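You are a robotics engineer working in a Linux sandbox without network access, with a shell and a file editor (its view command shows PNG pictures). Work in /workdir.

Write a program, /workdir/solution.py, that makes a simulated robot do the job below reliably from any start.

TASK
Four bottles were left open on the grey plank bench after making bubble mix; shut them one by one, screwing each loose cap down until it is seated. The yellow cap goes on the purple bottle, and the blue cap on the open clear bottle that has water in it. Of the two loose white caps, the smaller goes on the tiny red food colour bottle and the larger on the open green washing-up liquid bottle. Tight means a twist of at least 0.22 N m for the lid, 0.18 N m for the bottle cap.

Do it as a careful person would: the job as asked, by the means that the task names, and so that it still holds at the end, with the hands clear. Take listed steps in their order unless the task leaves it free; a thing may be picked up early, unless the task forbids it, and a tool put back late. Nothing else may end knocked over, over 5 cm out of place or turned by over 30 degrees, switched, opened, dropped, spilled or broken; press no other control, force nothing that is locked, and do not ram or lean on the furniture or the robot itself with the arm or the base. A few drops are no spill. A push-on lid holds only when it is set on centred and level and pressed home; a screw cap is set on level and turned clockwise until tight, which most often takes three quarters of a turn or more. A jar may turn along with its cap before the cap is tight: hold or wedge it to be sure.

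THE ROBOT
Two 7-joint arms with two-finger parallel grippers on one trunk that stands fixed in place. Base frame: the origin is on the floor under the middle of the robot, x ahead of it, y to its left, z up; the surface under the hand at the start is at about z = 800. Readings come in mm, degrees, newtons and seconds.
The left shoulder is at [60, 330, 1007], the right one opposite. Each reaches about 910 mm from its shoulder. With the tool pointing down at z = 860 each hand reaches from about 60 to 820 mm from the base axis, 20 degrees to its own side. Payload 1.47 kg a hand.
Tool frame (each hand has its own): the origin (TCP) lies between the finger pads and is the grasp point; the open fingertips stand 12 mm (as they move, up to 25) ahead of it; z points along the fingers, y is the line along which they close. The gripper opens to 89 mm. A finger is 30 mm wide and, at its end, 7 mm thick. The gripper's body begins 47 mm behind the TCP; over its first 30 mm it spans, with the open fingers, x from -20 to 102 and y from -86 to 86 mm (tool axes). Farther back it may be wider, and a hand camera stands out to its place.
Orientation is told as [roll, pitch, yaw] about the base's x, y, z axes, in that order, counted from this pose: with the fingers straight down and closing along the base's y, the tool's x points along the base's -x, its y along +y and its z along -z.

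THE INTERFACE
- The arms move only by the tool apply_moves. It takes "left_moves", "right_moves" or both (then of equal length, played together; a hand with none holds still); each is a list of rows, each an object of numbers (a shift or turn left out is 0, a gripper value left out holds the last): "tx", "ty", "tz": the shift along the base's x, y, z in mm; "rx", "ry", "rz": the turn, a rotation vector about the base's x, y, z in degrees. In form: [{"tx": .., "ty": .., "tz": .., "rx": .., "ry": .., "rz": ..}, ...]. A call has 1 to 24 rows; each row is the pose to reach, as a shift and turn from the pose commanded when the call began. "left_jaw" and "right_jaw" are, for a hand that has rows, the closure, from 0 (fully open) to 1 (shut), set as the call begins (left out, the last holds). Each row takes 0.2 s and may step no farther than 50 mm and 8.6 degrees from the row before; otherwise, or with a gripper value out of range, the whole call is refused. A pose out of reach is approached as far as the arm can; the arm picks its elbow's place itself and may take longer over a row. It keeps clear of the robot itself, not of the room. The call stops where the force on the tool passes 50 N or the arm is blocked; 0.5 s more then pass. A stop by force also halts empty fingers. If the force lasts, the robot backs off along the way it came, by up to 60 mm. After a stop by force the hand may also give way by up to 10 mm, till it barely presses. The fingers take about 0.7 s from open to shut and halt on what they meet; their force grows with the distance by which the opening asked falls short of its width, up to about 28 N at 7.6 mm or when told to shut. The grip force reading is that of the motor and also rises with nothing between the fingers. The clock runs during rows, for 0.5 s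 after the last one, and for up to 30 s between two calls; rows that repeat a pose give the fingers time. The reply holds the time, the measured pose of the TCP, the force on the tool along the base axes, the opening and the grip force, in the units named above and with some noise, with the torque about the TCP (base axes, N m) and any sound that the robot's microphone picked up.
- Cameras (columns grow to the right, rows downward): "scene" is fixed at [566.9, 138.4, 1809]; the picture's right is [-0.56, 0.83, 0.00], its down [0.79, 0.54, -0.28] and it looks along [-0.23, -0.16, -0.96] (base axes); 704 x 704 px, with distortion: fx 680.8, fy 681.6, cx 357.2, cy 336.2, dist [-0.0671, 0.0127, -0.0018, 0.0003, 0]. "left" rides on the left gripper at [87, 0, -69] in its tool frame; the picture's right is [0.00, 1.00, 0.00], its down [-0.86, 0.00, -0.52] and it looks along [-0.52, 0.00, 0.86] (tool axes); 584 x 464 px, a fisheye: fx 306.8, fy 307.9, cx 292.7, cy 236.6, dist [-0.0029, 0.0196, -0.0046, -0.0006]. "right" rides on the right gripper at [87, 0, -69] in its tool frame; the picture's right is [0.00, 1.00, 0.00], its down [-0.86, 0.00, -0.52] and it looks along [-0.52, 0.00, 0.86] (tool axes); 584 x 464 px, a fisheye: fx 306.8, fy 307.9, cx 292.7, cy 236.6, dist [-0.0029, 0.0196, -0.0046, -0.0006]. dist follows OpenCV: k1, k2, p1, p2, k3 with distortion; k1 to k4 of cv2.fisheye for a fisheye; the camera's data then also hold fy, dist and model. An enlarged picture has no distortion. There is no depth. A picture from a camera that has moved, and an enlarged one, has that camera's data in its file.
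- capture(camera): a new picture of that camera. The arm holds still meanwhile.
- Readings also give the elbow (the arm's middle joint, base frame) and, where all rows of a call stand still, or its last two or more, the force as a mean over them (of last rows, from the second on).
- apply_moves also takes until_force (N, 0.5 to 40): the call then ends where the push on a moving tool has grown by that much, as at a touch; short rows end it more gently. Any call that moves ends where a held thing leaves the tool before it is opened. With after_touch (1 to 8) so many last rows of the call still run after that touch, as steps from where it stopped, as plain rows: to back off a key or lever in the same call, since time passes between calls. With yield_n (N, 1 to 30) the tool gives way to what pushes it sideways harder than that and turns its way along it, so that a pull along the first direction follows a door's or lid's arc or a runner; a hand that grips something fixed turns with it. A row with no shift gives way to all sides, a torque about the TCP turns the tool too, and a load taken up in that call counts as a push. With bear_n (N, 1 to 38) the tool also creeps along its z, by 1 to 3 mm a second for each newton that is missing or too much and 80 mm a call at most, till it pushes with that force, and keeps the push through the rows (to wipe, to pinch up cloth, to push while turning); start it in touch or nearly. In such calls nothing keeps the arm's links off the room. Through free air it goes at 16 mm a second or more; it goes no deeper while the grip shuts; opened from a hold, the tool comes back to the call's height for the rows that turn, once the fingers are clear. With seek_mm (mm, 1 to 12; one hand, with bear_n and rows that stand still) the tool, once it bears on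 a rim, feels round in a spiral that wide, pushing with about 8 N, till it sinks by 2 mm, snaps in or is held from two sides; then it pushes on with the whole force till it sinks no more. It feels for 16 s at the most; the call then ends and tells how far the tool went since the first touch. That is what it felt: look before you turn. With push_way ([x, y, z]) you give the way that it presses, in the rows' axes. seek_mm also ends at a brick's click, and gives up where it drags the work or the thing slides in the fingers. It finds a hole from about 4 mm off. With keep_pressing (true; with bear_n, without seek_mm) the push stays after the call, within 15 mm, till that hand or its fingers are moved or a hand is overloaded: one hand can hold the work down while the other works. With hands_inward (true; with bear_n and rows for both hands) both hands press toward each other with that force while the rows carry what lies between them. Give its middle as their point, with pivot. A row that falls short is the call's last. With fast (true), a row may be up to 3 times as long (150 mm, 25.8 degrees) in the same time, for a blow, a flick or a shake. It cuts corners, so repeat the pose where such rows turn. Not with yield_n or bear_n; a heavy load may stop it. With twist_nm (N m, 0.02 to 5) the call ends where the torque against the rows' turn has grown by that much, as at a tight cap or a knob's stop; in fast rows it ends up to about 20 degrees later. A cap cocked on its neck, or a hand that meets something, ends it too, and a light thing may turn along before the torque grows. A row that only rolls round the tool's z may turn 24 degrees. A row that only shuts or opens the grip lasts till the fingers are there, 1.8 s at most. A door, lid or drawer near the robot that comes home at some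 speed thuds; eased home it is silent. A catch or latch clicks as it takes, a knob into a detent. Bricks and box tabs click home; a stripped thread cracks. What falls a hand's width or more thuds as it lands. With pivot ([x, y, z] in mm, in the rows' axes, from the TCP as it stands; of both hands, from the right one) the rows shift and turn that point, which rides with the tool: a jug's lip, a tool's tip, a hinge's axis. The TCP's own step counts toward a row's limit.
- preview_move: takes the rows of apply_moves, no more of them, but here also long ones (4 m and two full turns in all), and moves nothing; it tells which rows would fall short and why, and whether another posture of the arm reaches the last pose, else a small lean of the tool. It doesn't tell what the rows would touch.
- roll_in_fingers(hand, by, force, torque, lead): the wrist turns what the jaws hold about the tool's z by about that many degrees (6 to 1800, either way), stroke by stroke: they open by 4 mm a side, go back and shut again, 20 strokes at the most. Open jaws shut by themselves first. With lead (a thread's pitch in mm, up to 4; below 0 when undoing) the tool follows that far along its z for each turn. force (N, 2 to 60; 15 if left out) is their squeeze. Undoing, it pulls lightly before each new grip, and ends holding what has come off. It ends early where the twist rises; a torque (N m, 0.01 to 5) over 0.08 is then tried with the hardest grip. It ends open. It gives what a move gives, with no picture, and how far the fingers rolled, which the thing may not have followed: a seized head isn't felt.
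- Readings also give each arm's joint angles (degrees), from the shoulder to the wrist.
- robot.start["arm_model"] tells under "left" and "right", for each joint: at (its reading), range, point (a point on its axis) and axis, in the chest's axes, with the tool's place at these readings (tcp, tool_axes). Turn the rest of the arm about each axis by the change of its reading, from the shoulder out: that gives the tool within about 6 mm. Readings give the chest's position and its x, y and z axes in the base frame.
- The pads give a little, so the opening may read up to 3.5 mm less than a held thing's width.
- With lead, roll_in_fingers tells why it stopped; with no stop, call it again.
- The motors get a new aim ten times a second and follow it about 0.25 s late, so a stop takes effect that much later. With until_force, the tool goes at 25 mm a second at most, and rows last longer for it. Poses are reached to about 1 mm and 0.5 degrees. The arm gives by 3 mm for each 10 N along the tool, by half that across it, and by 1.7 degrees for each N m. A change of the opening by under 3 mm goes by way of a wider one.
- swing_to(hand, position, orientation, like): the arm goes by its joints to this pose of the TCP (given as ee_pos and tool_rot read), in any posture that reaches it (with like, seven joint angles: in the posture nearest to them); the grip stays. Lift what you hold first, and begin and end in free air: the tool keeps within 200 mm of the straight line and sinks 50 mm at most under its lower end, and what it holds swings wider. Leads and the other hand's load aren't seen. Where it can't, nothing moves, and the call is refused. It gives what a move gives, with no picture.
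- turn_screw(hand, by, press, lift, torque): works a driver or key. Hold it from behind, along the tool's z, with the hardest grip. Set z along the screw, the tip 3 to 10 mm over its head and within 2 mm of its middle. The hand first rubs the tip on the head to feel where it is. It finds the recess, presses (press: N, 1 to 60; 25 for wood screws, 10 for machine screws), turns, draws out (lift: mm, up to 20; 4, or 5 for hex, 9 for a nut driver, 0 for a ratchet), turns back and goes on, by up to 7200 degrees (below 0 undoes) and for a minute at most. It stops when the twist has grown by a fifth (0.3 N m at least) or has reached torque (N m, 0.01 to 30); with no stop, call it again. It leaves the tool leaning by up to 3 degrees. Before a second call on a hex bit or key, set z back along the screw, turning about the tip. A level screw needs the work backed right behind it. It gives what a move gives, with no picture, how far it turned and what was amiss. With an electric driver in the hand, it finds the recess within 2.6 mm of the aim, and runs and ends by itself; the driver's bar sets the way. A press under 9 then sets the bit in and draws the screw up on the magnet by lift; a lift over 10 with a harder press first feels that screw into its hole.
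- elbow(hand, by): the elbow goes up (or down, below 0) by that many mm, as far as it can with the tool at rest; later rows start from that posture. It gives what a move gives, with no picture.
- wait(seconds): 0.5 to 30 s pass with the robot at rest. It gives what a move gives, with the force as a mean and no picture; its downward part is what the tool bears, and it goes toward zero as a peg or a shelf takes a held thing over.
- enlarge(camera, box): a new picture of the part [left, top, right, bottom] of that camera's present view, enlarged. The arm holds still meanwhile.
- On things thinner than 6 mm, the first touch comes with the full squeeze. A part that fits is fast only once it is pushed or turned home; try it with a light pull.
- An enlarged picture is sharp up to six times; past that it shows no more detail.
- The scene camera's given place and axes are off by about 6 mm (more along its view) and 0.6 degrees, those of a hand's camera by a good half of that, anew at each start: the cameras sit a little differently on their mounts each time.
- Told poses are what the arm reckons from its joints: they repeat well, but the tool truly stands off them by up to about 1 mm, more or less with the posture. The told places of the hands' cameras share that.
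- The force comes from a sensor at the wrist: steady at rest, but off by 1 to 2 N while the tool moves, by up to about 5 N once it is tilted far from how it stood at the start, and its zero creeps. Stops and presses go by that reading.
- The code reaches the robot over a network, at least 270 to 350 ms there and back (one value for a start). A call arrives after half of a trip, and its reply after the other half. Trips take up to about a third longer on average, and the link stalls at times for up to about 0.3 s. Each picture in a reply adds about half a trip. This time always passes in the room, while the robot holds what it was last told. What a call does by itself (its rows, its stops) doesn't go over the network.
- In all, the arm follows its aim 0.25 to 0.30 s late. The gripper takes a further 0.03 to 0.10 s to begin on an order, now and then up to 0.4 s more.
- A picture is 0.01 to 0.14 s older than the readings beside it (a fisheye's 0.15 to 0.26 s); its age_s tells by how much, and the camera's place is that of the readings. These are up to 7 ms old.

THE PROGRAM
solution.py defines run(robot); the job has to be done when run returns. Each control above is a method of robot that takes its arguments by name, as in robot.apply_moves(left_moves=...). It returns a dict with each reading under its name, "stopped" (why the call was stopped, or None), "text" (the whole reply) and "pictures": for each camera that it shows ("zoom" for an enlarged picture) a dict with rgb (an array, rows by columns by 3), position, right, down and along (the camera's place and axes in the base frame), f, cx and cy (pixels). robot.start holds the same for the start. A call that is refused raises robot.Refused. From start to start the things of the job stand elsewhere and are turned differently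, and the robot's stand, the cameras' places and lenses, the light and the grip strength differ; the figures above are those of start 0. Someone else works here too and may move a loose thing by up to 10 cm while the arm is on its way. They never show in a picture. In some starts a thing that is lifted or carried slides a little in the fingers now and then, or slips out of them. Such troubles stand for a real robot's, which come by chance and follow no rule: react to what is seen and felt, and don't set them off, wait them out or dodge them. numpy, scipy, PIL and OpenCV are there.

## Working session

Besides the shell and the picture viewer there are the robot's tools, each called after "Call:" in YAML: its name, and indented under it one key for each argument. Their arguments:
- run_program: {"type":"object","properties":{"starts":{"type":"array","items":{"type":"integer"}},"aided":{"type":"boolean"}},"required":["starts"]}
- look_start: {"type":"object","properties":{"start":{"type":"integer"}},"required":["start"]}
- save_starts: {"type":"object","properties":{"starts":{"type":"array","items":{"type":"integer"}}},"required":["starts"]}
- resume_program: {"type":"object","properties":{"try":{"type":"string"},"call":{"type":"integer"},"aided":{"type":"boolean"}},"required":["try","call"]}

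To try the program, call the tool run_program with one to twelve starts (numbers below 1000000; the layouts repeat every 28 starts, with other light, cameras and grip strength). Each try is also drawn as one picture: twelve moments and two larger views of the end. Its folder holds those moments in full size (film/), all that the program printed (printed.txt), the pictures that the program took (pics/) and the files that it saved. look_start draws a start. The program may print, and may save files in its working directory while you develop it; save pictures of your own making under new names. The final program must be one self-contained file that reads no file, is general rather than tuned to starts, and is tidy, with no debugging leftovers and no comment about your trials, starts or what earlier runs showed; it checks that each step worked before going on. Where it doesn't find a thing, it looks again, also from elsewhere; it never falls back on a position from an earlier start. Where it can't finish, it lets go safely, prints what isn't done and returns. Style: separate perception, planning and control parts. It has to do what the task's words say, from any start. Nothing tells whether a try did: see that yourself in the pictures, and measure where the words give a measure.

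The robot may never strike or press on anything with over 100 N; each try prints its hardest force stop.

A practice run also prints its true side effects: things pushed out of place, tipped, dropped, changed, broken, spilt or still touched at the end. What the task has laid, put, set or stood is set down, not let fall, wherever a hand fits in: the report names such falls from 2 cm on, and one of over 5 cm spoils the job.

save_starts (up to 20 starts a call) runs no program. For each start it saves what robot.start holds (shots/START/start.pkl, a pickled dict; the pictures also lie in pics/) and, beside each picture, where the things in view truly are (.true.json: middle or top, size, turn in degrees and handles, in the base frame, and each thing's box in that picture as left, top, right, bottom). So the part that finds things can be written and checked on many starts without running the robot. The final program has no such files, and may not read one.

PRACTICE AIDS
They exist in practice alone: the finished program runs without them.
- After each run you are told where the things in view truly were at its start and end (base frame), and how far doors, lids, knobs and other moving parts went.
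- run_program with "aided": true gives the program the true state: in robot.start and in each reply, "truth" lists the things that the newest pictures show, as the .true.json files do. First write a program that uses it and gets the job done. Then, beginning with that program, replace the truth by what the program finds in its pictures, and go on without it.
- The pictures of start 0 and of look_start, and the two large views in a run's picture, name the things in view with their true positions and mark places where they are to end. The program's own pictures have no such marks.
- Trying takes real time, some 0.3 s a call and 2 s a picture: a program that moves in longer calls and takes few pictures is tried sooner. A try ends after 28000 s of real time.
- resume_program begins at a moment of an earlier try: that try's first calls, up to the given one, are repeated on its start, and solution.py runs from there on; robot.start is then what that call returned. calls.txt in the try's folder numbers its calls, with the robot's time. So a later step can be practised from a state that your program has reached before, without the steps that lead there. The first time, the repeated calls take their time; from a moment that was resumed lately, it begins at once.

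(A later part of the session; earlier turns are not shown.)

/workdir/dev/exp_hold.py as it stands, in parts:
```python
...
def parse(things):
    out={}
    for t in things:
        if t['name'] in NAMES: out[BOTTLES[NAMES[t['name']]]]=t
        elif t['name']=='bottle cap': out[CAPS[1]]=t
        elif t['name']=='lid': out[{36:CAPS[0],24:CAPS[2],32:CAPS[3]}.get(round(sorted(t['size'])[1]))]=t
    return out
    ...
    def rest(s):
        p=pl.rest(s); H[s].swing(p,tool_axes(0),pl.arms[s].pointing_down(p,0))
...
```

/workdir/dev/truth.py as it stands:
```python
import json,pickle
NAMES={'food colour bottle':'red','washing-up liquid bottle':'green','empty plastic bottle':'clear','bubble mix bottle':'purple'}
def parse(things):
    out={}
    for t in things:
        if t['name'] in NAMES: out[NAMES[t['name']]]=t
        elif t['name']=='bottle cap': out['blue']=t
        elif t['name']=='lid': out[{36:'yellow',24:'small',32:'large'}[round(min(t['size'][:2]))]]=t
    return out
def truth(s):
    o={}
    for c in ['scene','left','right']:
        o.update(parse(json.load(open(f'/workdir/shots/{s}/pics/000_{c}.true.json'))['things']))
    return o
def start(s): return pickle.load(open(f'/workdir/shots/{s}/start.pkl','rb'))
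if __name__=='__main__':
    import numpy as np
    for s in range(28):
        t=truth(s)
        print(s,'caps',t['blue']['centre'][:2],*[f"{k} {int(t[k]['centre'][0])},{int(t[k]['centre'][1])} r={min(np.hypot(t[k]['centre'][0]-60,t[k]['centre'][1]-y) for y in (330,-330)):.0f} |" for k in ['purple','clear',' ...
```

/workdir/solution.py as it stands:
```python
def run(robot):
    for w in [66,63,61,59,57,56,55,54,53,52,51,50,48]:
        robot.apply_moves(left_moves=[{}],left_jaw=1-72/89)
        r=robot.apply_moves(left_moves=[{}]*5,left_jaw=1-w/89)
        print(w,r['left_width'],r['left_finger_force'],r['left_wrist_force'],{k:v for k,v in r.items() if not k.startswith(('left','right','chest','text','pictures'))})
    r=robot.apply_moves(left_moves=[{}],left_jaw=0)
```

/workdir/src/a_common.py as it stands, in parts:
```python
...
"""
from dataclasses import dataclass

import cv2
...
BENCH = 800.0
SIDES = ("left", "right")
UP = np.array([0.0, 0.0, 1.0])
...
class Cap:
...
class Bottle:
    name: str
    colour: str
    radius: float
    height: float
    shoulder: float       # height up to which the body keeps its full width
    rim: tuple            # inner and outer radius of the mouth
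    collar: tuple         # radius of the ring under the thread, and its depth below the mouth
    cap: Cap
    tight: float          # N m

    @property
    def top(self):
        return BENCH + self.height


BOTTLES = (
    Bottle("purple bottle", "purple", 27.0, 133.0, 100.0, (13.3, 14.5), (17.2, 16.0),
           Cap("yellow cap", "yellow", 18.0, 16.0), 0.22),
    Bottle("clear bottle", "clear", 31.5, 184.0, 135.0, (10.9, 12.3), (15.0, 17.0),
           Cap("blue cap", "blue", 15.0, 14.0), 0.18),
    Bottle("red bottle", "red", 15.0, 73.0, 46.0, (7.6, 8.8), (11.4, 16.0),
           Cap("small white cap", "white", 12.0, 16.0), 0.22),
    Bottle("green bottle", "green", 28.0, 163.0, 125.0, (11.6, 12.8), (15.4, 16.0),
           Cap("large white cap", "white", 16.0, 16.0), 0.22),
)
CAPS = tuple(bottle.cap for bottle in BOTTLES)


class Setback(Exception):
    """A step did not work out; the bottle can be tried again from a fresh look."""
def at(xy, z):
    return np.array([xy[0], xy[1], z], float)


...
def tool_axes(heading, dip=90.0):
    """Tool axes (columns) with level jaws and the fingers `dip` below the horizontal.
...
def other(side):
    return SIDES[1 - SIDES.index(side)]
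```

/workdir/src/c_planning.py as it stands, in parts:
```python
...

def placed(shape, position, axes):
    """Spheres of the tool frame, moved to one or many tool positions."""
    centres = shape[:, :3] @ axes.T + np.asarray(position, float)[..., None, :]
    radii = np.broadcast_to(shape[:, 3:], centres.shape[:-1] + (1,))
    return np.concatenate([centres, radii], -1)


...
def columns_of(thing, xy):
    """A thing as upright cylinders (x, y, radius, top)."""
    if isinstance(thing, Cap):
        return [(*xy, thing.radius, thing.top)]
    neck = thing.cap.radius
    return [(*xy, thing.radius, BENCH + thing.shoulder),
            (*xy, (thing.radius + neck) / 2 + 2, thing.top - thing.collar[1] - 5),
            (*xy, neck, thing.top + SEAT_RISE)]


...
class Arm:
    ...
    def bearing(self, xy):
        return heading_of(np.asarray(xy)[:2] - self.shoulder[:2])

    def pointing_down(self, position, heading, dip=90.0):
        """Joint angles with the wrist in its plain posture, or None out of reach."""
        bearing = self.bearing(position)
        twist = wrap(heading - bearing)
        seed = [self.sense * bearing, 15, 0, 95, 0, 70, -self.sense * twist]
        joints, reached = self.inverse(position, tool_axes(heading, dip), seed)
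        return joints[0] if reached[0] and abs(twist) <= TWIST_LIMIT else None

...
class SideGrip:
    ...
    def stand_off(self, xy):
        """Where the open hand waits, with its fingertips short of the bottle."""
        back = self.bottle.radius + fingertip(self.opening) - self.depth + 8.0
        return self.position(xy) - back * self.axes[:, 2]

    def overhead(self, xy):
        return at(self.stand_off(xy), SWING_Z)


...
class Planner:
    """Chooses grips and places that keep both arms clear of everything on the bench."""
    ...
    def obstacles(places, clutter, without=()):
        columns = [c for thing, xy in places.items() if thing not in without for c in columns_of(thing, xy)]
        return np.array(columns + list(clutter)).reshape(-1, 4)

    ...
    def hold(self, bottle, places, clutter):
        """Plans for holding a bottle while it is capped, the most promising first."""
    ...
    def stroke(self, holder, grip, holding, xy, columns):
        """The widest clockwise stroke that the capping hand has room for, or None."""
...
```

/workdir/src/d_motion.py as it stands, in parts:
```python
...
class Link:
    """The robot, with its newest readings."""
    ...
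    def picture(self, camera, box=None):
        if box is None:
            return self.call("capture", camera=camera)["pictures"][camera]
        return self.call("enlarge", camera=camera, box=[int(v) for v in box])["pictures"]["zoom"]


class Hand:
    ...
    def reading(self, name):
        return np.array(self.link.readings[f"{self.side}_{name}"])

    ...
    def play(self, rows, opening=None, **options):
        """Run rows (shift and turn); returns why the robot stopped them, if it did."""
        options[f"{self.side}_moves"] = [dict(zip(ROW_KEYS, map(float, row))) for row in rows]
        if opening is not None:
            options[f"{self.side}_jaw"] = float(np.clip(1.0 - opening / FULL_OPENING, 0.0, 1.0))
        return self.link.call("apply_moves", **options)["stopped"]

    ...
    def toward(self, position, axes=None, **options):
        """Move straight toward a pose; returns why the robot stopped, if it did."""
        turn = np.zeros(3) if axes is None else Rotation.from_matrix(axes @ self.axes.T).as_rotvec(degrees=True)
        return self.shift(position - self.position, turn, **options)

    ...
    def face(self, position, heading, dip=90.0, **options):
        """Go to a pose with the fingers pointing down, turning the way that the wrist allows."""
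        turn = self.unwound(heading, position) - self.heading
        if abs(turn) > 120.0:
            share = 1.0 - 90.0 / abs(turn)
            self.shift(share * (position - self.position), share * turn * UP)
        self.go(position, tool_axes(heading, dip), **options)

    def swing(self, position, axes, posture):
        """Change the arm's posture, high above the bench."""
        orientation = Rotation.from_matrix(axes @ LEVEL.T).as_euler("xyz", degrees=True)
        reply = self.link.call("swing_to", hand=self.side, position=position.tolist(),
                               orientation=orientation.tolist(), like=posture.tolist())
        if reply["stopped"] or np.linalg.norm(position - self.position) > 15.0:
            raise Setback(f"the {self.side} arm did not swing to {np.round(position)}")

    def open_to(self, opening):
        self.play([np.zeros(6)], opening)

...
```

```bash
cd /workdir && cat > src/b_perception.py <<'E'

# ======================================================================================
# Perception: finding round things in pictures, and learning how the cameras sit
# ======================================================================================

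BENCH_AREA = (np.array([590.0, 0.0]), np.array([330.0, 560.0]))      # middle and half size of a search
SEEN = 0.3                # least score that counts as a find

# Range of hue (degrees), range of saturation, least brightness.
COLOURS = {
    "purple": ((240, 295), (0.25, 1.0), 0.12),
    "clear": ((195, 250), (0.08, 0.75), 0.2),
    "red": ((335, 375), (0.4, 1.0), 0.1),
    "green": ((62, 135), (0.15, 0.7), 0.18),
    "yellow": ((36, 68), (0.35, 1.0), 0.25),
    "blue": ((195, 228), (0.42, 1.0), 0.25),
    "white": ((-180, 540), (-1.0, 0.3), 0.3),
}


@dataclass(frozen=True)
class Looks:
    """What shows of a thing from above."""
    circles: tuple        # height and radius of its round edges
    patches: tuple        # height, inner and outer radius and colour of its plain faces

    @property
    def top(self):
        return self.circles[0][0]


def looks_of(thing, capped=False):
    if isinstance(thing, Cap):
        return Looks(((thing.top, thing.radius),), ((thing.top, 0.0, thing.radius - 3.0, thing.colour),))
    body = (thing.top - thing.patch[0], *thing.patch[1:], thing.colour)
    if not capped:
        return Looks(tuple((thing.top - depth, radius) for depth, radius in thing.rings), (body,))
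    lid = (thing.top + SEATED_RISE, 0.0, thing.cap.radius - 3.0, thing.cap.colour)
    return Looks(((lid[0], thing.cap.radius),), (lid,) if thing.colour == "clear" else (lid, body))


def remounted(position, axes, offset):
    """A camera's pose, moved by a shift and a turn along its own axes."""
    return position + axes @ offset[:3], axes @ Rotation.from_rotvec(offset[3:], degrees=True).as_matrix()


def ray_at_height(position, ray, z):
    return (position + ray * (z - position[2]) / ray[2])[:2]


class Picture:
    def __init__(self, camera, data, mounts):
        self.camera, self.data, self.mounts = camera, data, mounts
        self.told = np.array(data["position"]), np.column_stack([data[k] for k in ("right", "down", "along")])
        self.size = np.array(data["rgb"].shape[1::-1])

    @property
    def pose(self):
        return remounted(*self.told, self.mounts[self.camera])

    def pixels(self, points):
        position, axes = self.pose
        x, y, z = np.moveaxis((points - position) @ axes, -1, 0)
        model, k = self.data.get("model"), self.data.get("dist")
        if model == "fisheye":
            r = np.hypot(x, y) + 1e-9
            angle = np.arctan2(r, z)
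            bent = angle * np.polyval([*k[::-1], 1.0], angle ** 2) / r
            u, v = x * bent, y * bent
        else:
            u, v = x / np.maximum(z, 1e-3), y / np.maximum(z, 1e-3)
            if model:
                r2 = np.minimum(u * u + v * v, 2.0)
                gain = np.polyval([k[4], k[1], k[0], 1.0], r2)
                u, v = (u * gain + 2 * k[2] * u * v + k[3] * (r2 + 2 * u * u),
                        v * gain + 2 * k[3] * u * v + k[2] * (r2 + 2 * v * v))
        f = self.data["f"]
        return np.stack([f * u + self.data["cx"], self.data.get("fy", f) * v + self.data["cy"]], -1)

    def shows(self, point, border=0.0):
        pixel = self.pixels(point)
        return bool((pixel > border).all() and (pixel < self.size - border).all())

    def fineness(self, point):
        """Pixels to a millimetre at this point."""
        return self.data["f"] / np.linalg.norm(point - self.pose[0])

    def plan_view(self, middle, cells, scale, z):
        """The level plane at height z as seen from above: rows run along x, columns along y."""
        x, y = (m + np.arange(-n, n + 1) / scale for m, n in zip(middle, cells))
        pixels = self.pixels(np.dstack(np.broadcast_arrays(x[:, None], y[None], z))).astype(np.float32)
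        excess = self.fineness(at(middle, z)) / scale
        image = self.data["rgb"].astype(np.float32) / 255.0
        if excess > 1.3:
            image = cv2.GaussianBlur(image, (0, 0), 0.4 * excess)
        return cv2.remap(image, pixels[..., 0], pixels[..., 1], cv2.INTER_LINEAR)


def edge_directions(view):
    """For each pixel, twice the angle of its colour edge as a complex number, short where there is none."""
    dx, dy = np.gradient(cv2.GaussianBlur(np.log(view + 0.08), (0, 0), 1.0), axis=(0, 1))
    return ((dx + 1j * dy) ** 2).sum(2) / ((dx * dx + dy * dy).sum(2) + 0.03 ** 2)


def offsets(reach):
    steps = np.arange(-int(reach) - 3, int(reach) + 4)
    return steps[:, None] + 1j * steps[None]


def roundness(edges, radius):
    """How well the edges around each pixel run along a circle: 1 for a clean one, 0 for straight stripes."""
    around = offsets(radius)
    weight = np.exp(-0.5 * ((np.abs(around) - radius) / 0.8) ** 2)
    kernel = weight / weight.sum() * np.exp(2j * np.angle(around))
    return cv2.filter2D(edges.real, -1, kernel.real) + cv2.filter2D(edges.imag, -1, kernel.imag)


def colour_share(view, colour, inner, outer):
    """The share of a ring around each pixel that has this colour."""
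    (first, last), (palest, fullest), darkest = COLOURS[colour]
    hue, saturation, brightness = cv2.split(cv2.cvtColor(view, cv2.COLOR_RGB2HSV))
    fits = ((hue - first) % 360 < last - first) & (saturation > palest) & (saturation <= fullest)
    distance = np.abs(offsets(outer))
    ring = ((distance >= inner) & (distance <= outer)).astype(np.float32)
    return cv2.filter2D((fits & (brightness > darkest)).astype(np.float32), -1, ring / ring.sum())


def likeness(picture, looks, middle, half, scale):
    """A map of how much the picture looks like the thing standing at each place."""
    widest = max([radius for _, radius in looks.circles] + [patch[2] for patch in looks.patches])
    border = int(widest * scale) + 6
    cells = np.ceil(np.broadcast_to(half, 2) * scale).astype(int) + border
    edges = {z: edge_directions(picture.plan_view(middle, cells, scale, z)) for z in dict(looks.circles)}
    score = np.mean([roundness(edges[z], radius * scale) for z, radius in looks.circles], 0)
    for z, inner, outer, colour in looks.patches:
        share = colour_share(picture.plan_view(middle, cells, scale, z), colour, inner * scale, outer * scale)
        score *= np.clip(share / 0.55, 0.0, 1.0)
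    return score[border:-border, border:-border]


def peaks(picture, looks, middle, half, scale, count=1):
    """The best places (score, xy) for a thing within a box."""
    score = likeness(picture, looks, middle, half, scale)
    found = []
    for _ in range(count):
        row, column = np.add(np.unravel_index(score[1:-1, 1:-1].argmax(), np.subtract(score.shape, 2)), 1)
        cell = np.array([row, column], float)
        for axis, (a, b, c) in enumerate((score[row - 1:row + 2, column], score[row, column - 1:column + 2])):
            cell[axis] += np.clip(0.5 * (a - c) / min(a - 2 * b + c, -1e-9), -0.5, 0.5)
        found.append((float(score[row, column]), middle + (cell - np.array(score.shape) // 2) / scale))
        cv2.circle(score, (int(column), int(row)), int(25 * scale), 0.0, -1)
    return found


def find_near(picture, looks, xy, within):
    """The best place (score, xy) for a thing that is expected near xy."""
    scale = float(np.clip(1.5 * picture.fineness(at(xy, looks.top)), 1.2, 5.0))
    if within * scale > 130:
        xy, within = peaks(picture, looks, xy, within, max(1.2, 130 / within))[0][1], 4.0
    return peaks(picture, looks, xy, within, scale)[0]
E
python - <<'E'
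import re
s=open('/workdir/src/a_common.py').read()
s=s.replace('''    rim: tuple            # inner and outer radius of the mouth
    collar: tuple         # radius of the ring under the thread, and its depth below the mouth
''','''    rings: tuple          # depth below the mouth and radius of the round edges of its neck
    patch: tuple          # depth, inner and outer radius of the ring that shows its colour
''')
a=s.index('BOTTLES = ('); b=s.index('CAPS = ')
s=s[:a]+'''BOTTLES = (
    Bottle("purple bottle", "purple", 27.0, 133.0, 95.0, ((0, 13.3), (0, 14.5), (16.5, 17.7)), (38, 20, 25),
           Cap("yellow cap", "yellow", 18.0, 16.0), 0.22),
    Bottle("clear bottle", "clear", 31.5, 184.0, 135.0,
           ((0, 11.0), (0, 11.9), (12.6, 13.2), (12.6, 14.0), (15.5, 14.1), (17, 15.3)), (14, 12.5, 15),
           Cap("blue cap", "blue", 15.0, 14.0), 0.18),
    Bottle("red bottle", "red", 15.0, 73.0, 46.0, ((0, 7.6), (0, 8.8), (15.5, 12.0)), (26, 11.5, 14),
           Cap("small white cap", "white", 12.0, 16.0), 0.22),
    Bottle("green bottle", "green", 28.0, 163.0, 122.0, ((0, 11.6), (0, 12.8), (16.5, 15.8)), (38, 19, 25),
           Cap("large white cap", "white", 16.0, 16.0), 0.22),
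)
'''+s[b:]
s=s.replace('SIDES = ("left"','SEATED_RISE = 3.5         # the top of a tight cap stands this far above the mouth\nSIDES = ("left"')
open('/workdir/src/a_common.py','w').write(s)
s=open('/workdir/src/c_planning.py').read()
s=s.replace("thing.top - thing.collar[1] - 5","thing.top - 21.0")
open('/workdir/src/c_planning.py','w').write(s)
E
cat > dev/load.py <<'E'
import sys,time,pickle,json; sys.path.insert(0,'/workdir/dev')
from truth import *
import glob
exec(''.join(open(f).read() for f in sorted(glob.glob('/workdir/src/[a-e]_*.py'))))
KEY={'purple':BOTTLES[0],'clear':BOTTLES[1],'red':BOTTLES[2],'green':BOTTLES[3],'yellow':CAPS[0],'blue':CAPS[1],'small':CAPS[2],'large':CAPS[3]}
def places_of(s):
    t=truth(s); P={KEY[k]:np.array(v['centre'][:2]) for k,v in t.items()}
    P.setdefault(CAPS[2],P[CAPS[1]]+[0,290]); P.setdefault(CAPS[3],P[CAPS[1]]+[0,430]); return P
def zero(): return {c:np.zeros(6) for c in ('scene','left','right')}
np.set_printoptions(precision=2,suppress=True,linewidth=200)
E
cat > dev/t9.py <<'E'
exec(open('/workdir/dev/load.py').read())
out={k:[] for k in KEY}
t0=time.time()
for st in range(int(sys.argv[1]),int(sys.argv[2])):
    P=places_of(st); pic=Picture('scene',start(st)['pictures']['scene'],zero())
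    for k,th in KEY.items():
        pk=peaks(pic,looks_of(th),*BENCH_AREA,1.0,3)
        good=[p for p in pk if np.linalg.norm(p[1]-P[th])<35]; bad=[p for p in pk if np.linalg.norm(p[1]-P[th])>=35]
        g=good[0][0] if good else 0; out[k].append((g,bad[0][0],np.linalg.norm(good[0][1]-P[th]) if good else 0))
        if g<bad[0][0]+0.15: print(st,k,round(g,2),'false',round(bad[0][0],2),bad[0][1],'true',P[th])
print(time.time()-t0)
for k,v in out.items(): print(k,np.percentile(v,[0,5,50,95,100],axis=0).T.tolist().__repr__() and np.percentile(v,[0,5,50,95,100],axis=0).T.ravel())
E
(python dev/t9.py 0 30 > /tmp/a.txt &  python dev/t9.py 30 60 > /tmp/b.txt; wait; cat /tmp/a.txt /tmp/b.txt)
```

```text
0 clear 0.5 false 0.7 [ 421.1  -161.07] true [ 497. -138.]
30 clear 0.51 false 0.69 [ 428.13 -200.37] true [498. -18.]
31 clear 0.57 false 0.7 [ 537.15 -129.2 ] true [604. -40.]Traceback (most recent call last):
  File "/workdir/dev/t9.py", line 9, in <module>
    g=good[0][0] if good else 0; out[k].append((g,bad[0][0],np.linalg.norm(good[0][1]-P[th]) if good else 0))
                                                  ~~~^^^
IndexError: list index out of range
Traceback (most recent call last):
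  File "/workdir/dev/t9.py", line 9, in <module>
    g=good[0][0] if good else 0; out[k].append((g,bad[0][0],np.linalg.norm(good[0][1]-P[th]) if good else 0))
                                                  ~~~^^^
IndexError: list index out of range
```

```bash
cd /workdir && sed -i 's/int(25 \* scale), 0.0, -1)/int(25 * scale), -1.0, -1)/; s/"clear": ((195, 250), (0.08, 0.75), 0.2)/"clear": ((195, 250), (0.08, 0.47), 0.2)/' src/b_perception.py && (python dev/t9.py 0 30 > /tmp/a.txt &  python dev/t9.py 30 60 > /tmp/b.txt; wait; cat /tmp/a.txt /tmp/b.txt)
```

```text
0 clear 0.5 false 0.47 [ 421.01 -161.2 ] true [ 497. -138.]
31 clear 0.57 false 0.48 [ 537.26 -129.1 ] true [604. -40.]Traceback (most recent call last):
  File "/workdir/dev/t9.py", line 9, in <module>
    g=good[0][0] if good else 0; out[k].append((g,bad[0][0],np.linalg.norm(good[0][1]-P[th]) if good else 0))
                                                  ~~~^^^
IndexError: list index out of range
Traceback (most recent call last):
  File "/workdir/dev/t9.py", line 9, in <module>
    g=good[0][0] if good else 0; out[k].append((g,bad[0][0],np.linalg.norm(good[0][1]-P[th]) if good else 0))
                                                  ~~~^^^
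IndexError: list index out of range
```

```bash
cd /workdir && cat > dev/t10.py <<'E'
exec(open('/workdir/dev/load.py').read())
for st in [0,1]:
    P=places_of(st); pic=Picture('scene',start(st)['pictures']['scene'],zero())
    for k,th in KEY.items():
        t=time.time(); print(k,peaks(pic,looks_of(th),*BENCH_AREA,1.0,3),P[th],time.time()-t)
E
python dev/t10.py
```

```text
purple [(0.6972468495368958, array([ 488.21, -290.26])), (0.26258763670921326, array([ 498.02, -256.  ])), (0.07515288889408112, array([ 485.43, -316.12]))] [ 488. -300.] 0.5141744613647461
clear [(0.5010685920715332, array([ 500.46, -129.13])), (0.46503278613090515, array([ 421.01, -161.2 ])), (0.22695070505142212, array([ 515.78, -104.18]))] [ 497. -138.] 0.8154866695404053
red [(0.8968390822410583, array([630.81, 137.72])), (0.08581144362688065, array([618.06, 160.5 ])), (0.059605445712804794, array([645.97, 116.08]))] [627. 134.] 0.4115934371948242
green [(0.87029629945755, array([493.53, 103.  ])), (0.21018758416175842, array([ 578.88, -423.37])), (0.11630122363567352, array([516.48, 115.49]))] [489.  98.] 0.4829235076904297
yellow [(0.9457581043243408, array([393.77, -81.14])), (0.1542205661535263, array([ 583.05, -506.91])), (0.1089768335223198, array([ 611.09, -485.04]))] [390. -90.] 0.25272655487060547
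blue [(0.9352571964263916, array([ 392.71, -219.42])), (0.028918907046318054, array([ 403.46, -194.78])), (0.0069086686708033085, array([ 390.03, -244.64]))] [ 390. -230.] 0.22815608978271484
small [(0.9758764505386353, array([395.03,  66.95])), (0.6246128678321838, array([ 762.89, -354.89])), (0.5517916679382324, array([ 499.32, -281.6 ]))] [390.  60.] 0.24684453010559082
large [(0.9776353240013123, array([396.14, 205.55])), (0.56034916639328, array([ 489.06, -179.26])), (0.5345518589019775, array([ 500.39, -281.11]))] [390. 200.] 0.23746037483215332
purple [(0.8940916657447815, array([ 580.81, -221.54])), (0.1346515268087387, array([ 589.05, -196.17])), (0.07764595001935959, array([ 590.9 , -255.24]))] [ 588. -241.] 0.4252617359161377
clear [(0.7014721035957336, array([666.72,  -7.45])), (0.5387290716171265, array([ 778.62, -308.55])), (0.494242787361145, array([907.72, 255.  ]))] [672. -27.] 0.7749168872833252
red [(0.8992242813110352, array([478.5 , 133.91])), (0.05616474151611328, array([496.67, 153.79])), (0.047864966094493866, array([452.51, 135.49]))] [487. 115.] 0.3816955089569092
green [(0.8792993426322937, array([570.3 ,   7.77])), (0.28220370411872864, array([ 627.51, -482.19])), (0.2221442312002182, array([ 620.97, -453.41]))] [577. -11.] 0.43906188011169434
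yellow [(0.9526433944702148, array([431.59, -70.5 ])), (0.12196671217679977, array([ 658.06, -490.46])), (0.10280396044254303, array([ 626.14, -499.23]))] [440. -90.] 0.22988367080688477
blue [(0.9361136555671692, array([ 431.88, -210.51])), (0.07244020700454712, array([919.45, 275.94])), (0.02884073182940483, array([ 442.5 , -187.51]))] [ 440. -230.] 0.23062801361083984
small [(0.9655016660690308, array([431.32,  79.41])), (0.9004023671150208, array([677.37,  -6.  ])), (0.5639787912368774, array([ 805.64, -342.24]))] [440.  60.] 0.21288251876831055
large [(0.9786596298217773, array([430.87, 219.88])), (0.719402015209198, array([678.17,  -3.34])), (0.607565701007843, array([ 805.36, -346.2 ]))] [440. 200.] 0.2255392074584961
```

```bash
cd /workdir && python - <<'E'
s=open('/workdir/src/b_perception.py').read()
a=s.index('def colour_share'); b=s.index('def likeness')
s=s[:a]+'''def ring_mean(values, inner, outer):
    distance = np.abs(offsets(outer))
    ring = ((distance >= inner) & (distance <= outer)).astype(np.float32)
    return cv2.filter2D(values.astype(np.float32), -1, ring / ring.sum())


def colour_match(view, scale, inner, outer, colour):
    """How well a ring around each pixel shows this colour, from 0 to 1."""
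    (first, last), (palest, fullest), darkest = COLOURS[colour]
    hue, saturation, brightness = cv2.split(cv2.cvtColor(view, cv2.COLOR_RGB2HSV))
    fits = ((hue - first) % 360 < last - first) & (saturation > palest) & (saturation <= fullest)
    match = np.clip(ring_mean(fits & (brightness > darkest), inner * scale, outer * scale) / 0.55, 0.0, 1.0)
    if colour in PALE:
        weights, enough = PALE[colour]
        tone = np.log(view + 0.08) @ np.array(weights, np.float32)
        around = ring_mean(tone, (outer + 4.0) * scale, (outer + SURROUND) * scale)
        if inner:
            around = np.maximum(around, ring_mean(tone, 0.0, (inner - 3.0) * scale))
        match *= np.clip((ring_mean(tone, inner * scale, outer * scale) - around) / enough, 0.0, 1.0)
    return match


'''+s[b:]
s=s.replace('''        share = colour_share(picture.plan_view(middle, cells, scale, z), colour, inner * scale, outer * scale)
        score *= np.clip(share / 0.55, 0.0, 1.0)
''','''        score *= colour_match(picture.plan_view(middle, cells, scale, z), scale, inner, outer, colour)
''')
s=s.replace("[patch[2] for patch in looks.patches])","[patch[2] + SURROUND for patch in looks.patches])")
s=s.replace('''}


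@dataclass(frozen=True)
class Looks''','''}
# A pale face also has to stand out from what surrounds it: weights of red, green and blue, and by how much.
PALE = {"white": ((0.33, 0.33, 0.33), 0.4), "clear": ((-1.0, 0.0, 1.0), 0.1)}
SURROUND = 11.0


@dataclass(frozen=True)
class Looks''')
open('/workdir/src/b_perception.py','w').write(s)
E
sed -i 's/bad=\[p for p in pk if np.linalg.norm(p\[1\]-P\[th\])>=35\]/bad=[p for p in pk if np.linalg.norm(p[1]-P[th])>=35]+[(0,0)]/; s/+0.15:/+0.25:/' dev/t9.py; (python dev/t9.py 0 30 > /tmp/a.txt &  python dev/t9.py 30 60 > /tmp/b.txt; wait; cat /tmp/a.txt /tmp/b.txt)
```

```text
6 large 0.97 false 0.73 [802.83 456.95] true [440. 200.]
9 blue 0.93 false 0.69 [727.21 484.28] true [ 390. -230.]
15 clear 0.54 false 0.3 [779.72 352.96] true [ 625. -176.]
21 clear 0.63 false 0.44 [812.55 447.83] true [684. -33.]
27 blue 0.93 false 0.69 [760.71 550.44] true [ 390. -180.]
27 large 0.63 false 0.53 [ 759.79 -296.14] true [390. 250.]
100.04526782035828
purple [ 0.7   0.78  0.87  0.9   0.91  0.    0.03  0.09  0.17  0.26  2.38  3.97  9.09 19.18 20.75]
clear [ 0.49  0.52  0.68  0.74  0.76  0.08  0.1   0.21  0.32  0.44  2.35  3.6   9.23 15.05 19.26]
red [ 0.67  0.72  0.84  0.93  0.94  0.    0.    0.    0.1   0.11  4.25  5.58 10.84 15.93 20.74]
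green [ 0.71  0.79  0.87  0.9   0.91  0.    0.08  0.25  0.34  0.36  4.1   4.78 10.47 14.56 19.93]
yellow [ 0.91  0.93  0.95  0.96  0.97  0.06  0.07  0.11  0.19  0.19  4.35  4.8   9.71 17.81 21.24]
blue [ 0.91  0.92  0.94  0.96  0.96  0.    0.    0.14  0.6   0.69  3.69  4.81  9.54 19.44 21.11]
small [ 0.93  0.95  0.96  0.97  0.98  0.45  0.46  0.52  0.62  0.65  4.49  5.4   9.95 16.97 21.26]
large [ 0.63  0.96  0.97  0.98  0.99  0.4   0.42  0.53  0.62  0.73  4.52  5.67  9.87 17.28 21.88]
37 large 0 false 0.5 [ 764.16 -392.35] true [390. 200.]
39 clear 0.6 false 0.37 [763.85 398.35] true [648. -49.]
100.60372829437256
purple [ 0.75  0.75  0.87  0.9   0.92  0.    0.    0.1   0.23  0.25  2.84  3.57 10.31 20.86 23.81]
clear [ 0.49  0.5   0.67  0.76  0.76  0.    0.07  0.16  0.36  0.38  0.6   1.95  8.75 17.83 25.  ]
red [ 0.67  0.74  0.87  0.93  0.95  0.    0.    0.    0.13  0.35  1.86  2.98  9.74 17.02 28.45]
green [ 0.73  0.82  0.87  0.9   0.91  0.    0.08  0.15  0.34  0.37  1.37  1.93  9.12 17.88 25.83]
yellow [ 0.92  0.92  0.94  0.96  0.96  0.04  0.06  0.11  0.2   0.33  3.05  4.13  9.56 19.15 27.01]
blue [ 0.91  0.91  0.93  0.95  0.96  0.    0.    0.18  0.48  0.49  3.49  4.07 10.46 21.1  27.28]
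small [ 0.91  0.93  0.96  0.97  0.97  0.46  0.46  0.51  0.65  0.67  2.57  3.11 10.61 17.59 27.51]
large [ 0.    0.94  0.97  0.98  0.98  0.4   0.41  0.55  0.66  0.69  0.    1.92  9.52 16.56 16.95]
```

```bash
cd /workdir && python - <<'E'
s=open('/workdir/src/b_perception.py').read()
s=s.replace('''SEEN = 0.3                # least score that counts as a find
''','''NUDGE = 115.0             # someone else may move a thing about this far
''')
a=s.index('@dataclass(frozen=True)\nclass Looks'); b=s.index('def remounted')
s=s[:a]+'''@dataclass(frozen=True)
class Looks:
    """What shows of a thing from above."""
    circles: tuple        # height and radius of its round edges
    patches: tuple        # height, inner and outer radius and colour of its plain faces
    least: float          # the score from which it counts as seen

    @property
    def top(self):
        return self.circles[0][0]


def cap_looks(cap, top, least=0.72):
    return Looks(((top, cap.radius),), ((top, 0.0, cap.radius - 3.0, cap.colour),), least)


def looks_of(thing, capped=False):
    if isinstance(thing, Cap):
        return cap_looks(thing, thing.top)
    if capped:
        return cap_looks(thing.cap, thing.top + SEATED_RISE, 0.55)
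    circles = tuple((thing.top - depth, radius) for depth, radius in thing.rings)
    body = (thing.top - thing.patch[0], *thing.patch[1:], thing.colour)
    return Looks(circles, (body,), 0.38 if thing.colour == "clear" else 0.5)


'''+s[b:]
s=s.replace('''def ray_at_height(position, ray, z):
    return (position + ray * (z - position[2]) / ray[2])[:2]


''','')
s+='''

class Sighting:
    """The middle of a thing's top as one picture shows it."""

    def __init__(self, picture, point, score):
        position, axes = picture.pose
        self.camera, self.told, self.mounts = picture.camera, picture.told, picture.mounts
        self.ray, self.z, self.score = (point - position) @ axes, point[2], score

    @property
    def xy(self):
        position, axes = remounted(*self.told, self.mounts[self.camera])
        ray = axes @ self.ray
        return (position + ray * (self.z - position[2]) / ray[2])[:2]


class Rig:
    """How the cameras really sit, learnt from things that were seen from several places."""

    CAMERAS = ("scene", *SIDES)
    DOUBT = np.array([[6, 6, 12, 0.6, 0.6, 0.6], [3, 3, 3, 0.35, 0.35, 0.35], [3, 3, 3, 0.35, 0.35, 0.35]])

    def __init__(self):
        self.mounts = {camera: np.zeros(6) for camera in self.CAMERAS}
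        self.groups = []

    def learn(self, groups):
        """Take in groups of sightings, each of one thing that stood still, and fit the mounts anew."""
        self.groups += [group for group in groups if len(group) > 1]
        seen = [(number, sighting) for number, group in enumerate(self.groups) for sighting in group]
        if not seen:
            return
        owner, camera = np.array([(number, self.CAMERAS.index(s.camera)) for number, s in seen]).T
        origins, axes, rays, heights = map(np.array, zip(*[(*s.told, s.ray, s.z) for _, s in seen]))
        scatter = 0.15 + np.minimum(np.linalg.norm(rays, axis=1), 400.0) / 800.0

        def misfit(values, slack):
            mounts, places = values[:18].reshape(3, 6), values[18:].reshape(-1, 2)
            start = origins + np.einsum("nij,nj->ni", axes, mounts[camera, :3])
            way = np.einsum("nij,nj->ni", axes, Rotation.from_rotvec(mounts[camera, 3:], degrees=True).apply(rays))
            hits = start + way * ((heights - start[:, 2]) / way[:, 2])[:, None]
            error = (hits[:, :2] - places[owner]) / (scatter[:, None] + slack)
            size = (error ** 2).sum(1, keepdims=True) / 4.0 + 1e-9
            return np.concatenate([(error * np.sqrt(np.log1p(size) / size)).ravel(), (mounts / self.DOUBT).ravel()])

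        values = np.concatenate([*self.mounts.values(), *[np.median([s.xy for s in g], 0) for g in self.groups]])
        for slack in (5.0, 1.0, 0.0):
            values = least_squares(misfit, values, args=(slack,), max_nfev=30).x
        self.mounts.update(zip(self.CAMERAS, values[:18].reshape(3, 6)))


class Eyes:
    """Takes pictures and finds things in them."""

    def __init__(self, link):
        self.link, self.rig = link, Rig()

    def picture(self, camera, box=None):
        return Picture(camera, self.link.picture(camera, box), self.rig.mounts)

    def close_up(self, wide, point, reach=45.0):
        half = np.clip(reach * wide.fineness(point), wide.size.max() / 12, wide.size.min() / 2 - 1)
        middle = np.clip(wide.pixels(point), half, wide.size - half)
        return self.picture(wide.camera, [*(middle - half), *(middle + half)])

    @staticmethod
    def spot(picture, looks, xy, within):
        """The thing's sighting if the picture shows it near xy, else None."""
        if not picture.shows(at(xy, looks.top)):
            return None
        score, xy = find_near(picture, looks, xy, within)
        return Sighting(picture, at(xy, looks.top), score) if score > looks.least else None

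    def search(self, wide, looks, middle, half):
        """Go through the likeliest places in a box, and make sure of each in an enlarged picture."""
        for score, xy in peaks(wide, looks, middle, half, 1.0, 3):
            if score > 0.6 * looks.least and wide.shows(at(xy, looks.top)):
                sighting = self.spot(self.close_up(wide, at(xy, looks.top)), looks, xy, 6.0)
                if sighting:
                    return sighting
        return None
'''
open('/workdir/src/b_perception.py','w').write(s)
s=open('/workdir/src/a_common.py').read()
s=s.replace('from dataclasses import dataclass\n','from contextlib import contextmanager\nfrom dataclasses import dataclass\n')
s=s.replace('''    tight: float          # N m
''','''    tight: float          # twist at which its cap is tight, N m
    squeeze: float        # opening that is asked of the holding hand: soft bottles take no full grip
''')
s=s.replace('18.0, 16.0), 0.22)','18.0, 16.0), 0.22, 48.5)').replace('15.0, 14.0), 0.18)','15.0, 14.0), 0.18, 56.0)').replace('12.0, 16.0), 0.22)','12.0, 16.0), 0.22, 0.0)').replace('16.0, 16.0), 0.22)','16.0, 16.0), 0.22, 50.5)')
open('/workdir/src/a_common.py','w').write(s)
E
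cat > src/e_job.py <<'E'

# ======================================================================================
# Control: the job
# ======================================================================================

PITCH = 3.0               # lead of the threads
TWIST_MARGIN = 0.08       # twist beyond the least that counts as tight, N m


def note(*words):
    pass


class Job:
    def __init__(self, robot):
        self.link = Link(robot)
        self.planner = Planner(robot.start)
        self.eyes = Eyes(self.link)
        self.hands = {side: Hand(self.link, side, self.planner.arms[side]) for side in SIDES}
        self.places, self.clutter = {}, []
        self.capped, self.tight = set(), set()

    def looks(self, thing):
        return looks_of(thing, thing in self.capped)

    def park(self, hand):
        place = self.planner.rest(hand.side)
        hand.swing(place, tool_axes(0.0), hand.arm.pointing_down(place, 0.0))

    def survey(self):
        wide = self.eyes.picture("scene")
        groups = {}
        for thing in BOTTLES + CAPS:
            sighting = self.eyes.search(wide, self.looks(thing), *BENCH_AREA)
            if sighting:
                groups[thing] = [sighting]
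                self.places[thing] = sighting.xy
        note("survey", [(t.name[:3], round(g[0].score, 2)) for t, g in groups.items()])
        for hand in self.hands.values():
            opaque = [xy for t, xy in self.places.items() if t in BOTTLES and t.colour != "clear"]
            xy = min(opaque, key=lambda xy: np.linalg.norm(xy - hand.arm.shoulder[:2]))
            out = xy - hand.arm.shoulder[:2]
            xy = hand.arm.shoulder[:2] + out * np.clip(np.linalg.norm(out), 420, 620) / np.linalg.norm(out)
            for twist in (-110.0, 0.0, 110.0):
                hand.face(at(xy, TRAVEL_Z), hand.arm.bearing(xy) + twist, settle=2)
                picture = self.eyes.picture(hand.side)
                for thing, group in groups.items():
                    looks = self.looks(thing)
                    ray = at(self.places[thing], looks.top) - picture.pose[0]
                    if thing.colour != "clear" and np.linalg.norm(ray[:2]) < -1.3 * ray[2]:
                        sighting = self.eyes.spot(picture, looks, self.places[thing], 35.0)
                        group += [sighting] if sighting else []
            hand.face(self.planner.rest(hand.side), 0.0)
        self.eyes.rig.learn(groups.values())
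        for thing, group in groups.items():
            self.places[thing] = np.median([s.xy for s in group], 0)
            note(thing.name, len(group), self.places[thing], np.std([s.xy for s in group], 0), thing)
        note(self.eyes.rig.mounts)
        b = self.places[CAPS[1]]
        self.clutter = [(b[0]+x,b[1]+y,r,800+h) for x,y,r,h in [(370,10,72,46),(330,-130,50,14),(220,-320,60,32),(340,630,33,170),(215,730,32,24),(510,480,35,200)]]

    def refresh(self):
        """Look whether anything was moved; returns the things that were."""
        wide, moved = self.eyes.picture("scene"), []
        for thing, xy in self.places.items():
            looks = self.looks(thing)
            sighting = self.eyes.spot(wide, looks, xy, 8.0)
            if sighting and np.linalg.norm(sighting.xy - xy) < 4.0:
                continue
            sighting = self.eyes.search(wide, looks, xy, NUDGE)
            note("refresh", thing.name, xy, sighting and (sighting.xy, sighting.score))
            if sighting and np.linalg.norm(sighting.xy - xy) > 4.0:
                self.places[thing] = sighting.xy
                moved.append(thing)
        return moved

    def see(self, hand, looks, xy, within):
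        wide = self.eyes.picture(hand.side)
        return self.eyes.search(wide, looks, xy, within)

    def fetch(self, hand, cap):
        xy = self.places[cap]
        pick = self.planner.pick(hand.side, cap, xy, self.planner.obstacles(self.places, self.clutter, (cap,)))
        if pick is None:
            raise Setback(f"the {hand.side} hand has no room to take the {cap.name}")
        for z in (TRAVEL_Z, cap.top + 48.0):
            hand.face(at(xy, z), pick.heading, opening=pick.opening, within=1.0)
            sighting = self.see(hand, self.looks(cap), xy, 20.0)
            note("cap seen", sighting and (sighting.xy, sighting.score), cap)
            if not sighting or np.linalg.norm(sighting.xy - xy) > 6.0:
                raise Setback(f"the {cap.name} is not where it was")
            xy = self.places[cap] = sighting.xy
        hand.go(pick.position(cap, xy), tool_axes(pick.heading), within=0.4, step=15.0)
        if abs(hand.shut() - 2 * cap.radius) > 3.0:
            hand.open_to(pick.opening)
            raise Setback(f"the fingers missed the {cap.name}")
        del self.places[cap]
        self.held(hand, cap)
        hand.go(at(xy, TRAVEL_Z))
        hand.go(at(self.planner.rest(hand.side) + [120, 0, 0], TRAVEL_Z))

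    def held(self, hand, cap):
        position = hand.position
        looks = cap_looks(cap, position[2] - CAP_GRIP, 0.3)
        close = self.eyes.close_up(self.eyes.picture(hand.side), at(position, looks.top), 35.0)
        score, xy = find_near(close, looks, position[:2], 8.0)
        note("held", round(score, 2), (at(xy, 0) - at(position, 0)) @ hand.axes, hand.opening, cap)

    def take_hold(self, plan):
        hand, grip, bottle = self.hands[plan.holder], plan.grip, plan.grip.bottle
        xy = self.places[bottle]
        hand.swing(grip.overhead(xy), grip.axes, plan.posture)
        if self.refresh():
            raise Setback("something was moved")
        sighting = self.see(hand, self.looks(bottle), xy, 20.0)
        note("overhead", sighting and (sighting.xy, sighting.score), xy, bottle)
        hand.go(grip.stand_off(xy), grip.axes, opening=grip.opening)
        try:
            if self.refresh():
                raise Setback("something was moved")
        except Setback:
            hand.go(grip.overhead(xy))
            raise
        hand.go(grip.position(xy), grip.axes, within=1.0, step=10.0)
        hand.open_to(bottle.squeeze)
        note("holding", hand.opening, hand.reading("finger_force"), hand.reading("wrist_force"), bottle)

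    def carry(self, hand, grip, route):
        if len(route) < 2:
            return
        for xy in route:
            hand.go(grip.position(xy) + CARRY_LIFT * UP, grip.axes, within=2.0, step=12.0)
        hand.go(grip.position(route[-1]), grip.axes, within=1.0, step=3.0)
        note("carried", hand.reading("wrist_force"), grip.bottle)
        hand.open_to(2 * grip.bottle.radius + 8.0)
        hand.open_to(grip.bottle.squeeze)
        self.places[grip.bottle] = route[-1]

    def let_go(self, hand, grip):
        xy = self.places[grip.bottle]
        hand.open_to(grip.opening)
        hand.go(grip.stand_off(xy), step=15.0)
        hand.go(grip.overhead(xy))

    def set_on(self, hand, bottle, stroke):
        xy, cap = self.places[bottle], bottle.cap
        seat = bottle.top + SEAT_RISE + CAP_GRIP
        hand.face(at(xy, max(TRAVEL_Z, seat + HOVER + 5)), stroke[1])
        sightings = []
        for heading in stroke[::-1]:
            hand.face(at(xy, seat + HOVER + 5), heading, within=1.0)
            sighting = self.see(hand, self.looks(bottle), xy, 12.0)
            note("neck", sighting and (sighting.xy, sighting.score), xy, bottle)
            sightings += [sighting] if sighting else []
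        if not sightings:
            raise Setback(f"the mouth of the {bottle.name} is not seen")
        self.eyes.rig.learn([sightings])
        xy = self.places[bottle] = np.mean([s.xy for s in sightings], 0)
        note("neck", [s.xy for s in sightings])
        self.held(hand, cap)
        hand.go(at(xy, seat + 14.0), tool_axes(stroke[0]), within=0.3)
        stopped = hand.toward(at(xy, seat - 8.0), step=5.0, until_force=4.0)
        note("contact", stopped, hand.position - at(xy, seat), hand.reading("wrist_force"), cap)
        self.capped.add(bottle)

    def tighten(self, hand, bottle, stroke):
        xy, cap = self.places[bottle], bottle.cap
        goal, turned, first = bottle.tight + TWIST_MARGIN, 0.0, True
        zero = hand.reading("ft_torque")[2]
        near = False
        while turned < 1000.0:
            room = hand.heading - stroke[1]
            if room < 6.0:
                z = hand.position[2]
                hand.open_to(2 * cap.radius + 10.0)
                hand.face(at(xy, z), stroke[0], within=0.5)
                zero = hand.reading("ft_torque")[2]
                hand.shut()
                note("regrip", hand.opening, hand.reading("wrist_force"), zero)
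                continue
            before = hand.heading
            if near:
                hand.play([[0, 0, 0, 0, 0, -3.0]] * 2)
            else:
                angles = np.linspace(0.0, min(room, 190.0), int(np.ceil(min(room, 190.0) / 8.0)) + 1)[1:]
                rows = [[0, 0, 0 if first else -PITCH * a / 360, 0, 0, -a] for a in angles]
                near = hand.play(rows, twist_nm=0.08, **({"bear_n": 4.0} if first else {}))
                first = False
            turned += before - hand.heading
            twist = hand.reading("ft_torque")[2] - zero
            note("turn", round(turned), round(twist, 3), near, round(hand.position[2] - bottle.top, 1), hand.reading("wrist_force"), cap, bottle)
            if twist >= goal:
                self.tight.add(bottle)
                break
            near = twist > 0.06
        hand.open_to(2 * cap.radius + 14.0)
        hand.go(at(xy, hand.position[2] + HOVER))
        sighting = self.see(hand, self.looks(bottle), xy, 12.0)
        note("seated", sighting and ((at(sighting.xy - xy, 0)) @ hand.axes, sighting.score), cap)
        hand.go(at(xy, max(TRAVEL_Z, hand.position[2])))
        hand.face(self.planner.rest(hand.side), 0.0)

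    def shut(self, bottle):
        self.refresh()
        plan = next(self.planner.hold(bottle, self.places, self.clutter), None)
        if plan is None:
            raise Setback(f"no room to hold the {bottle.name}")
        note("plan", bottle.name, plan.holder, plan.grip.heading, np.array(plan.route).ravel(), np.array(plan.stroke))
        holder, capper = self.hands[plan.holder], self.hands[other(plan.holder)]
        if bottle.cap in self.places:
            self.fetch(capper, bottle.cap)
        self.take_hold(plan)
        self.carry(holder, plan.grip, plan.route)
        self.set_on(capper, bottle, plan.stroke)
        self.tighten(capper, bottle, plan.stroke)
        self.carry(holder, plan.grip, plan.route[::-1])
        self.let_go(holder, plan.grip)
        self.park(holder)


def run(robot):
    job = Job(robot)
    for hand in job.hands.values():
        job.park(hand)
    job.survey()
    for bottle in BOTTLES:
        try:
            job.shut(bottle)
        except Setback as setback:
            print("SETBACK", bottle.name, setback)
            note("state", bottle, bottle.cap)
            job.eyes.picture("scene")
            if "no room" in str(setback):
                continue
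            return
E
cat > dev/z_log.py <<'E'

# ---------------- development logging (not part of the final program) ----------------
np.set_printoptions(precision=1, suppress=True, linewidth=250)
_NAMES = {'food colour bottle': 2, 'washing-up liquid bottle': 3, 'empty plastic bottle': 1, 'bubble mix bottle': 0}
_T, _IDS, _NOW = {}, {}, [0.0, 0]
def _parse(things):
    for t in things or []:
        k = _IDS.get(t.get('id'))
        if k is None:
            if t['name'] in _NAMES: k = BOTTLES[_NAMES[t['name']]]
            elif t['name'] == 'bottle cap': k = CAPS[1]
            elif t['name'] == 'lid': k = {36: CAPS[0], 24: CAPS[2], 32: CAPS[3]}.get(round(sorted(t['size'])[1]))
            if k is not None and t.get('id'): _IDS[t['id']] = k
        if k is not None: _T[k] = t
def note(*words):
    out = []
    for w in words:
        if isinstance(w, (Cap, Bottle)):
            t = _T.get(w)
            out.append(f"<{w.colour[:3]} {np.array(t['centre'])} y{t.get('yaw')} t{t.get('tilt')}>" if t else '')
        else:
            out.append(str(w).replace('array', '').replace('np.float64', '').replace('  ', ' '))
    print(f"[{_NOW[1]} {_NOW[0]:.0f}s]", *out)
_call = Link.call
def _logged(self, name, **arguments):
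    reply = _call(self, name, **arguments)
    _parse(reply.get('truth')); _NOW[0] = reply.get('t', _NOW[0]); _NOW[1] += 1
    if reply.get('heard'): note('HEARD', reply['heard'])
    if reply.get('stopped') and not (arguments.get('until_force') or arguments.get('twist_nm')): note('STOPPED', name, reply['stopped'])
    return reply
Link.call = _logged
E
cat > dev/build.sh <<'E'
#!/bin/bash
cd /workdir; cat src/[a-e]_*.py > solution.py; [ "$1" = final ] || cat dev/z_log.py >> solution.py; python -c "import ast;ast.parse(open('solution.py').read())"
E
chmod +x dev/build.sh; dev/build.sh; python - <<'E'
import json
print(json.load(open('/workdir/shots/2/pics/000_scene.true.json'))['things'][:3])
E
```

```text
[{'name': 'food colour bottle', 'centre': [574.0, 210.0, 836.0], 'size': [30.0, 30.0, 73.0], 'yaw': -22.0, 'tilt': 0, 'foot_top_z': [800.0, 873.0], 'box': [515, 465, 546, 492]}, {'name': 'washing-up liquid bottle', 'centre': [652.0, 35.0, 881.0], 'size': [56.0, 56.0, 163.0], 'yaw': 17.0, 'tilt': 0, 'foot_top_z': [800.0, 963.0], 'box': [372, 516, 421, 579]}, {'name': 'empty plastic bottle', 'centre': [498.0, -18.0, 892.0], 'size': [63.0, 63.0, 184.0], 'yaw': 136.0, 'tilt': 0, 'foot_top_z': [800.0, 984.0], 'box': [323, 394, 378, 449]}]
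```

Call:
run_program:
  starts: [2]
  aided: true

```text
start 2: the program crashed; ended at 18 s after 12 calls; force stops 0; side effects: none; picture: runs/012_start2/film.png
truly, at the start (base frame, mm): food colour bottle middle [574.0, 210.0, 836.0], turned -22.0 degrees; washing-up liquid bottle middle [652.0, 35.0, 881.0], turned 17.0 degrees; empty plastic bottle middle [498.0, -18.0, 892.0], turned 136.0 degrees; bubble mix bottle middle [492.0, -239.0, 866.0], turned 69.0 degrees; lid middle [390.0, 200.0, 808.0], turned -90.0 degrees; bottle cap middle [390.0, -230.0, 807.0], turned -90.0 degrees; lid middle [390.0, 60.0, 808.0], turned -90.0 degrees; lid middle [390.0, -90.0, 808.0], turned -90.0 degrees
truly, at the end (base frame, mm): food colour bottle middle [574.0, 210.0, 836.0], turned -22.0 degrees; washing-up liquid bottle middle [652.0, 35.0, 881.0], turned 17.0 degrees; empty plastic bottle middle [498.0, -18.0, 892.0], turned 136.0 degrees; bubble mix bottle middle [492.0, -239.0, 866.0], turned 69.0 degrees; lid middle [390.0, 200.0, 808.0], turned -90.0 degrees; bottle cap middle [390.0, -230.0, 807.0], turned -90.0 degrees; bottle base middle [605.0, 500.0, 812.0], turned -80.0 degrees; bottomless bottle middle [725.0, 400.0, 880.0], turned -60.0 degrees; lid middle [390.0, 60.0, 808.0], turned -90.0 degrees; sponge middle [610.0, -550.0, 816.0]; lid middle [390.0, -90.0, 808.0], turned -90.0 degrees
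[11 7s] survey [('pur', 0.84), ('cle', 0.77), ('red', 0.91), ('gre', 0.85), ('yel', 0.82), ('blu', 0.8), ('sma', 0.84), ('lar', 0.82)]
Traceback (most recent call last):
  File "solution.py", line 1061, in run
    job.survey()
    ~~~~~~~~~~^^
  File "solution.py", line 881, in survey
    hand.face(at(xy, TRAVEL_Z), hand.arm.bearing(xy) + twist, settle=2)
    ~~~~~~~~~^^^^^^^^^^^^^^^^^^^^^^^^^^^^^^^^^^^^^^^^^^^^^^^^^^^^^^^^^^
  File "solution.py", line 820, in face
    self.go(position, tool_axes(heading, dip), **options)
    ~~~~~~~^^^^^^^^^^^^^^^^^^^^^^^^^^^^^^^^^^^^^^^^^^^^^^
  File "solution.py", line 806, in go
    stopped = self.toward(position, axes, settle=2 if within < 2.0 else 0, **options)
TypeError: <run_path>.Hand.toward() got multiple values for keyword argument 'settle'
```

```bash
cd /workdir && sed -i 's/hand.arm.bearing(xy) + twist, settle=2)/hand.arm.bearing(xy) + twist, within=1.5)/' src/e_job.py && dev/build.sh
```

```text
(no output)
```

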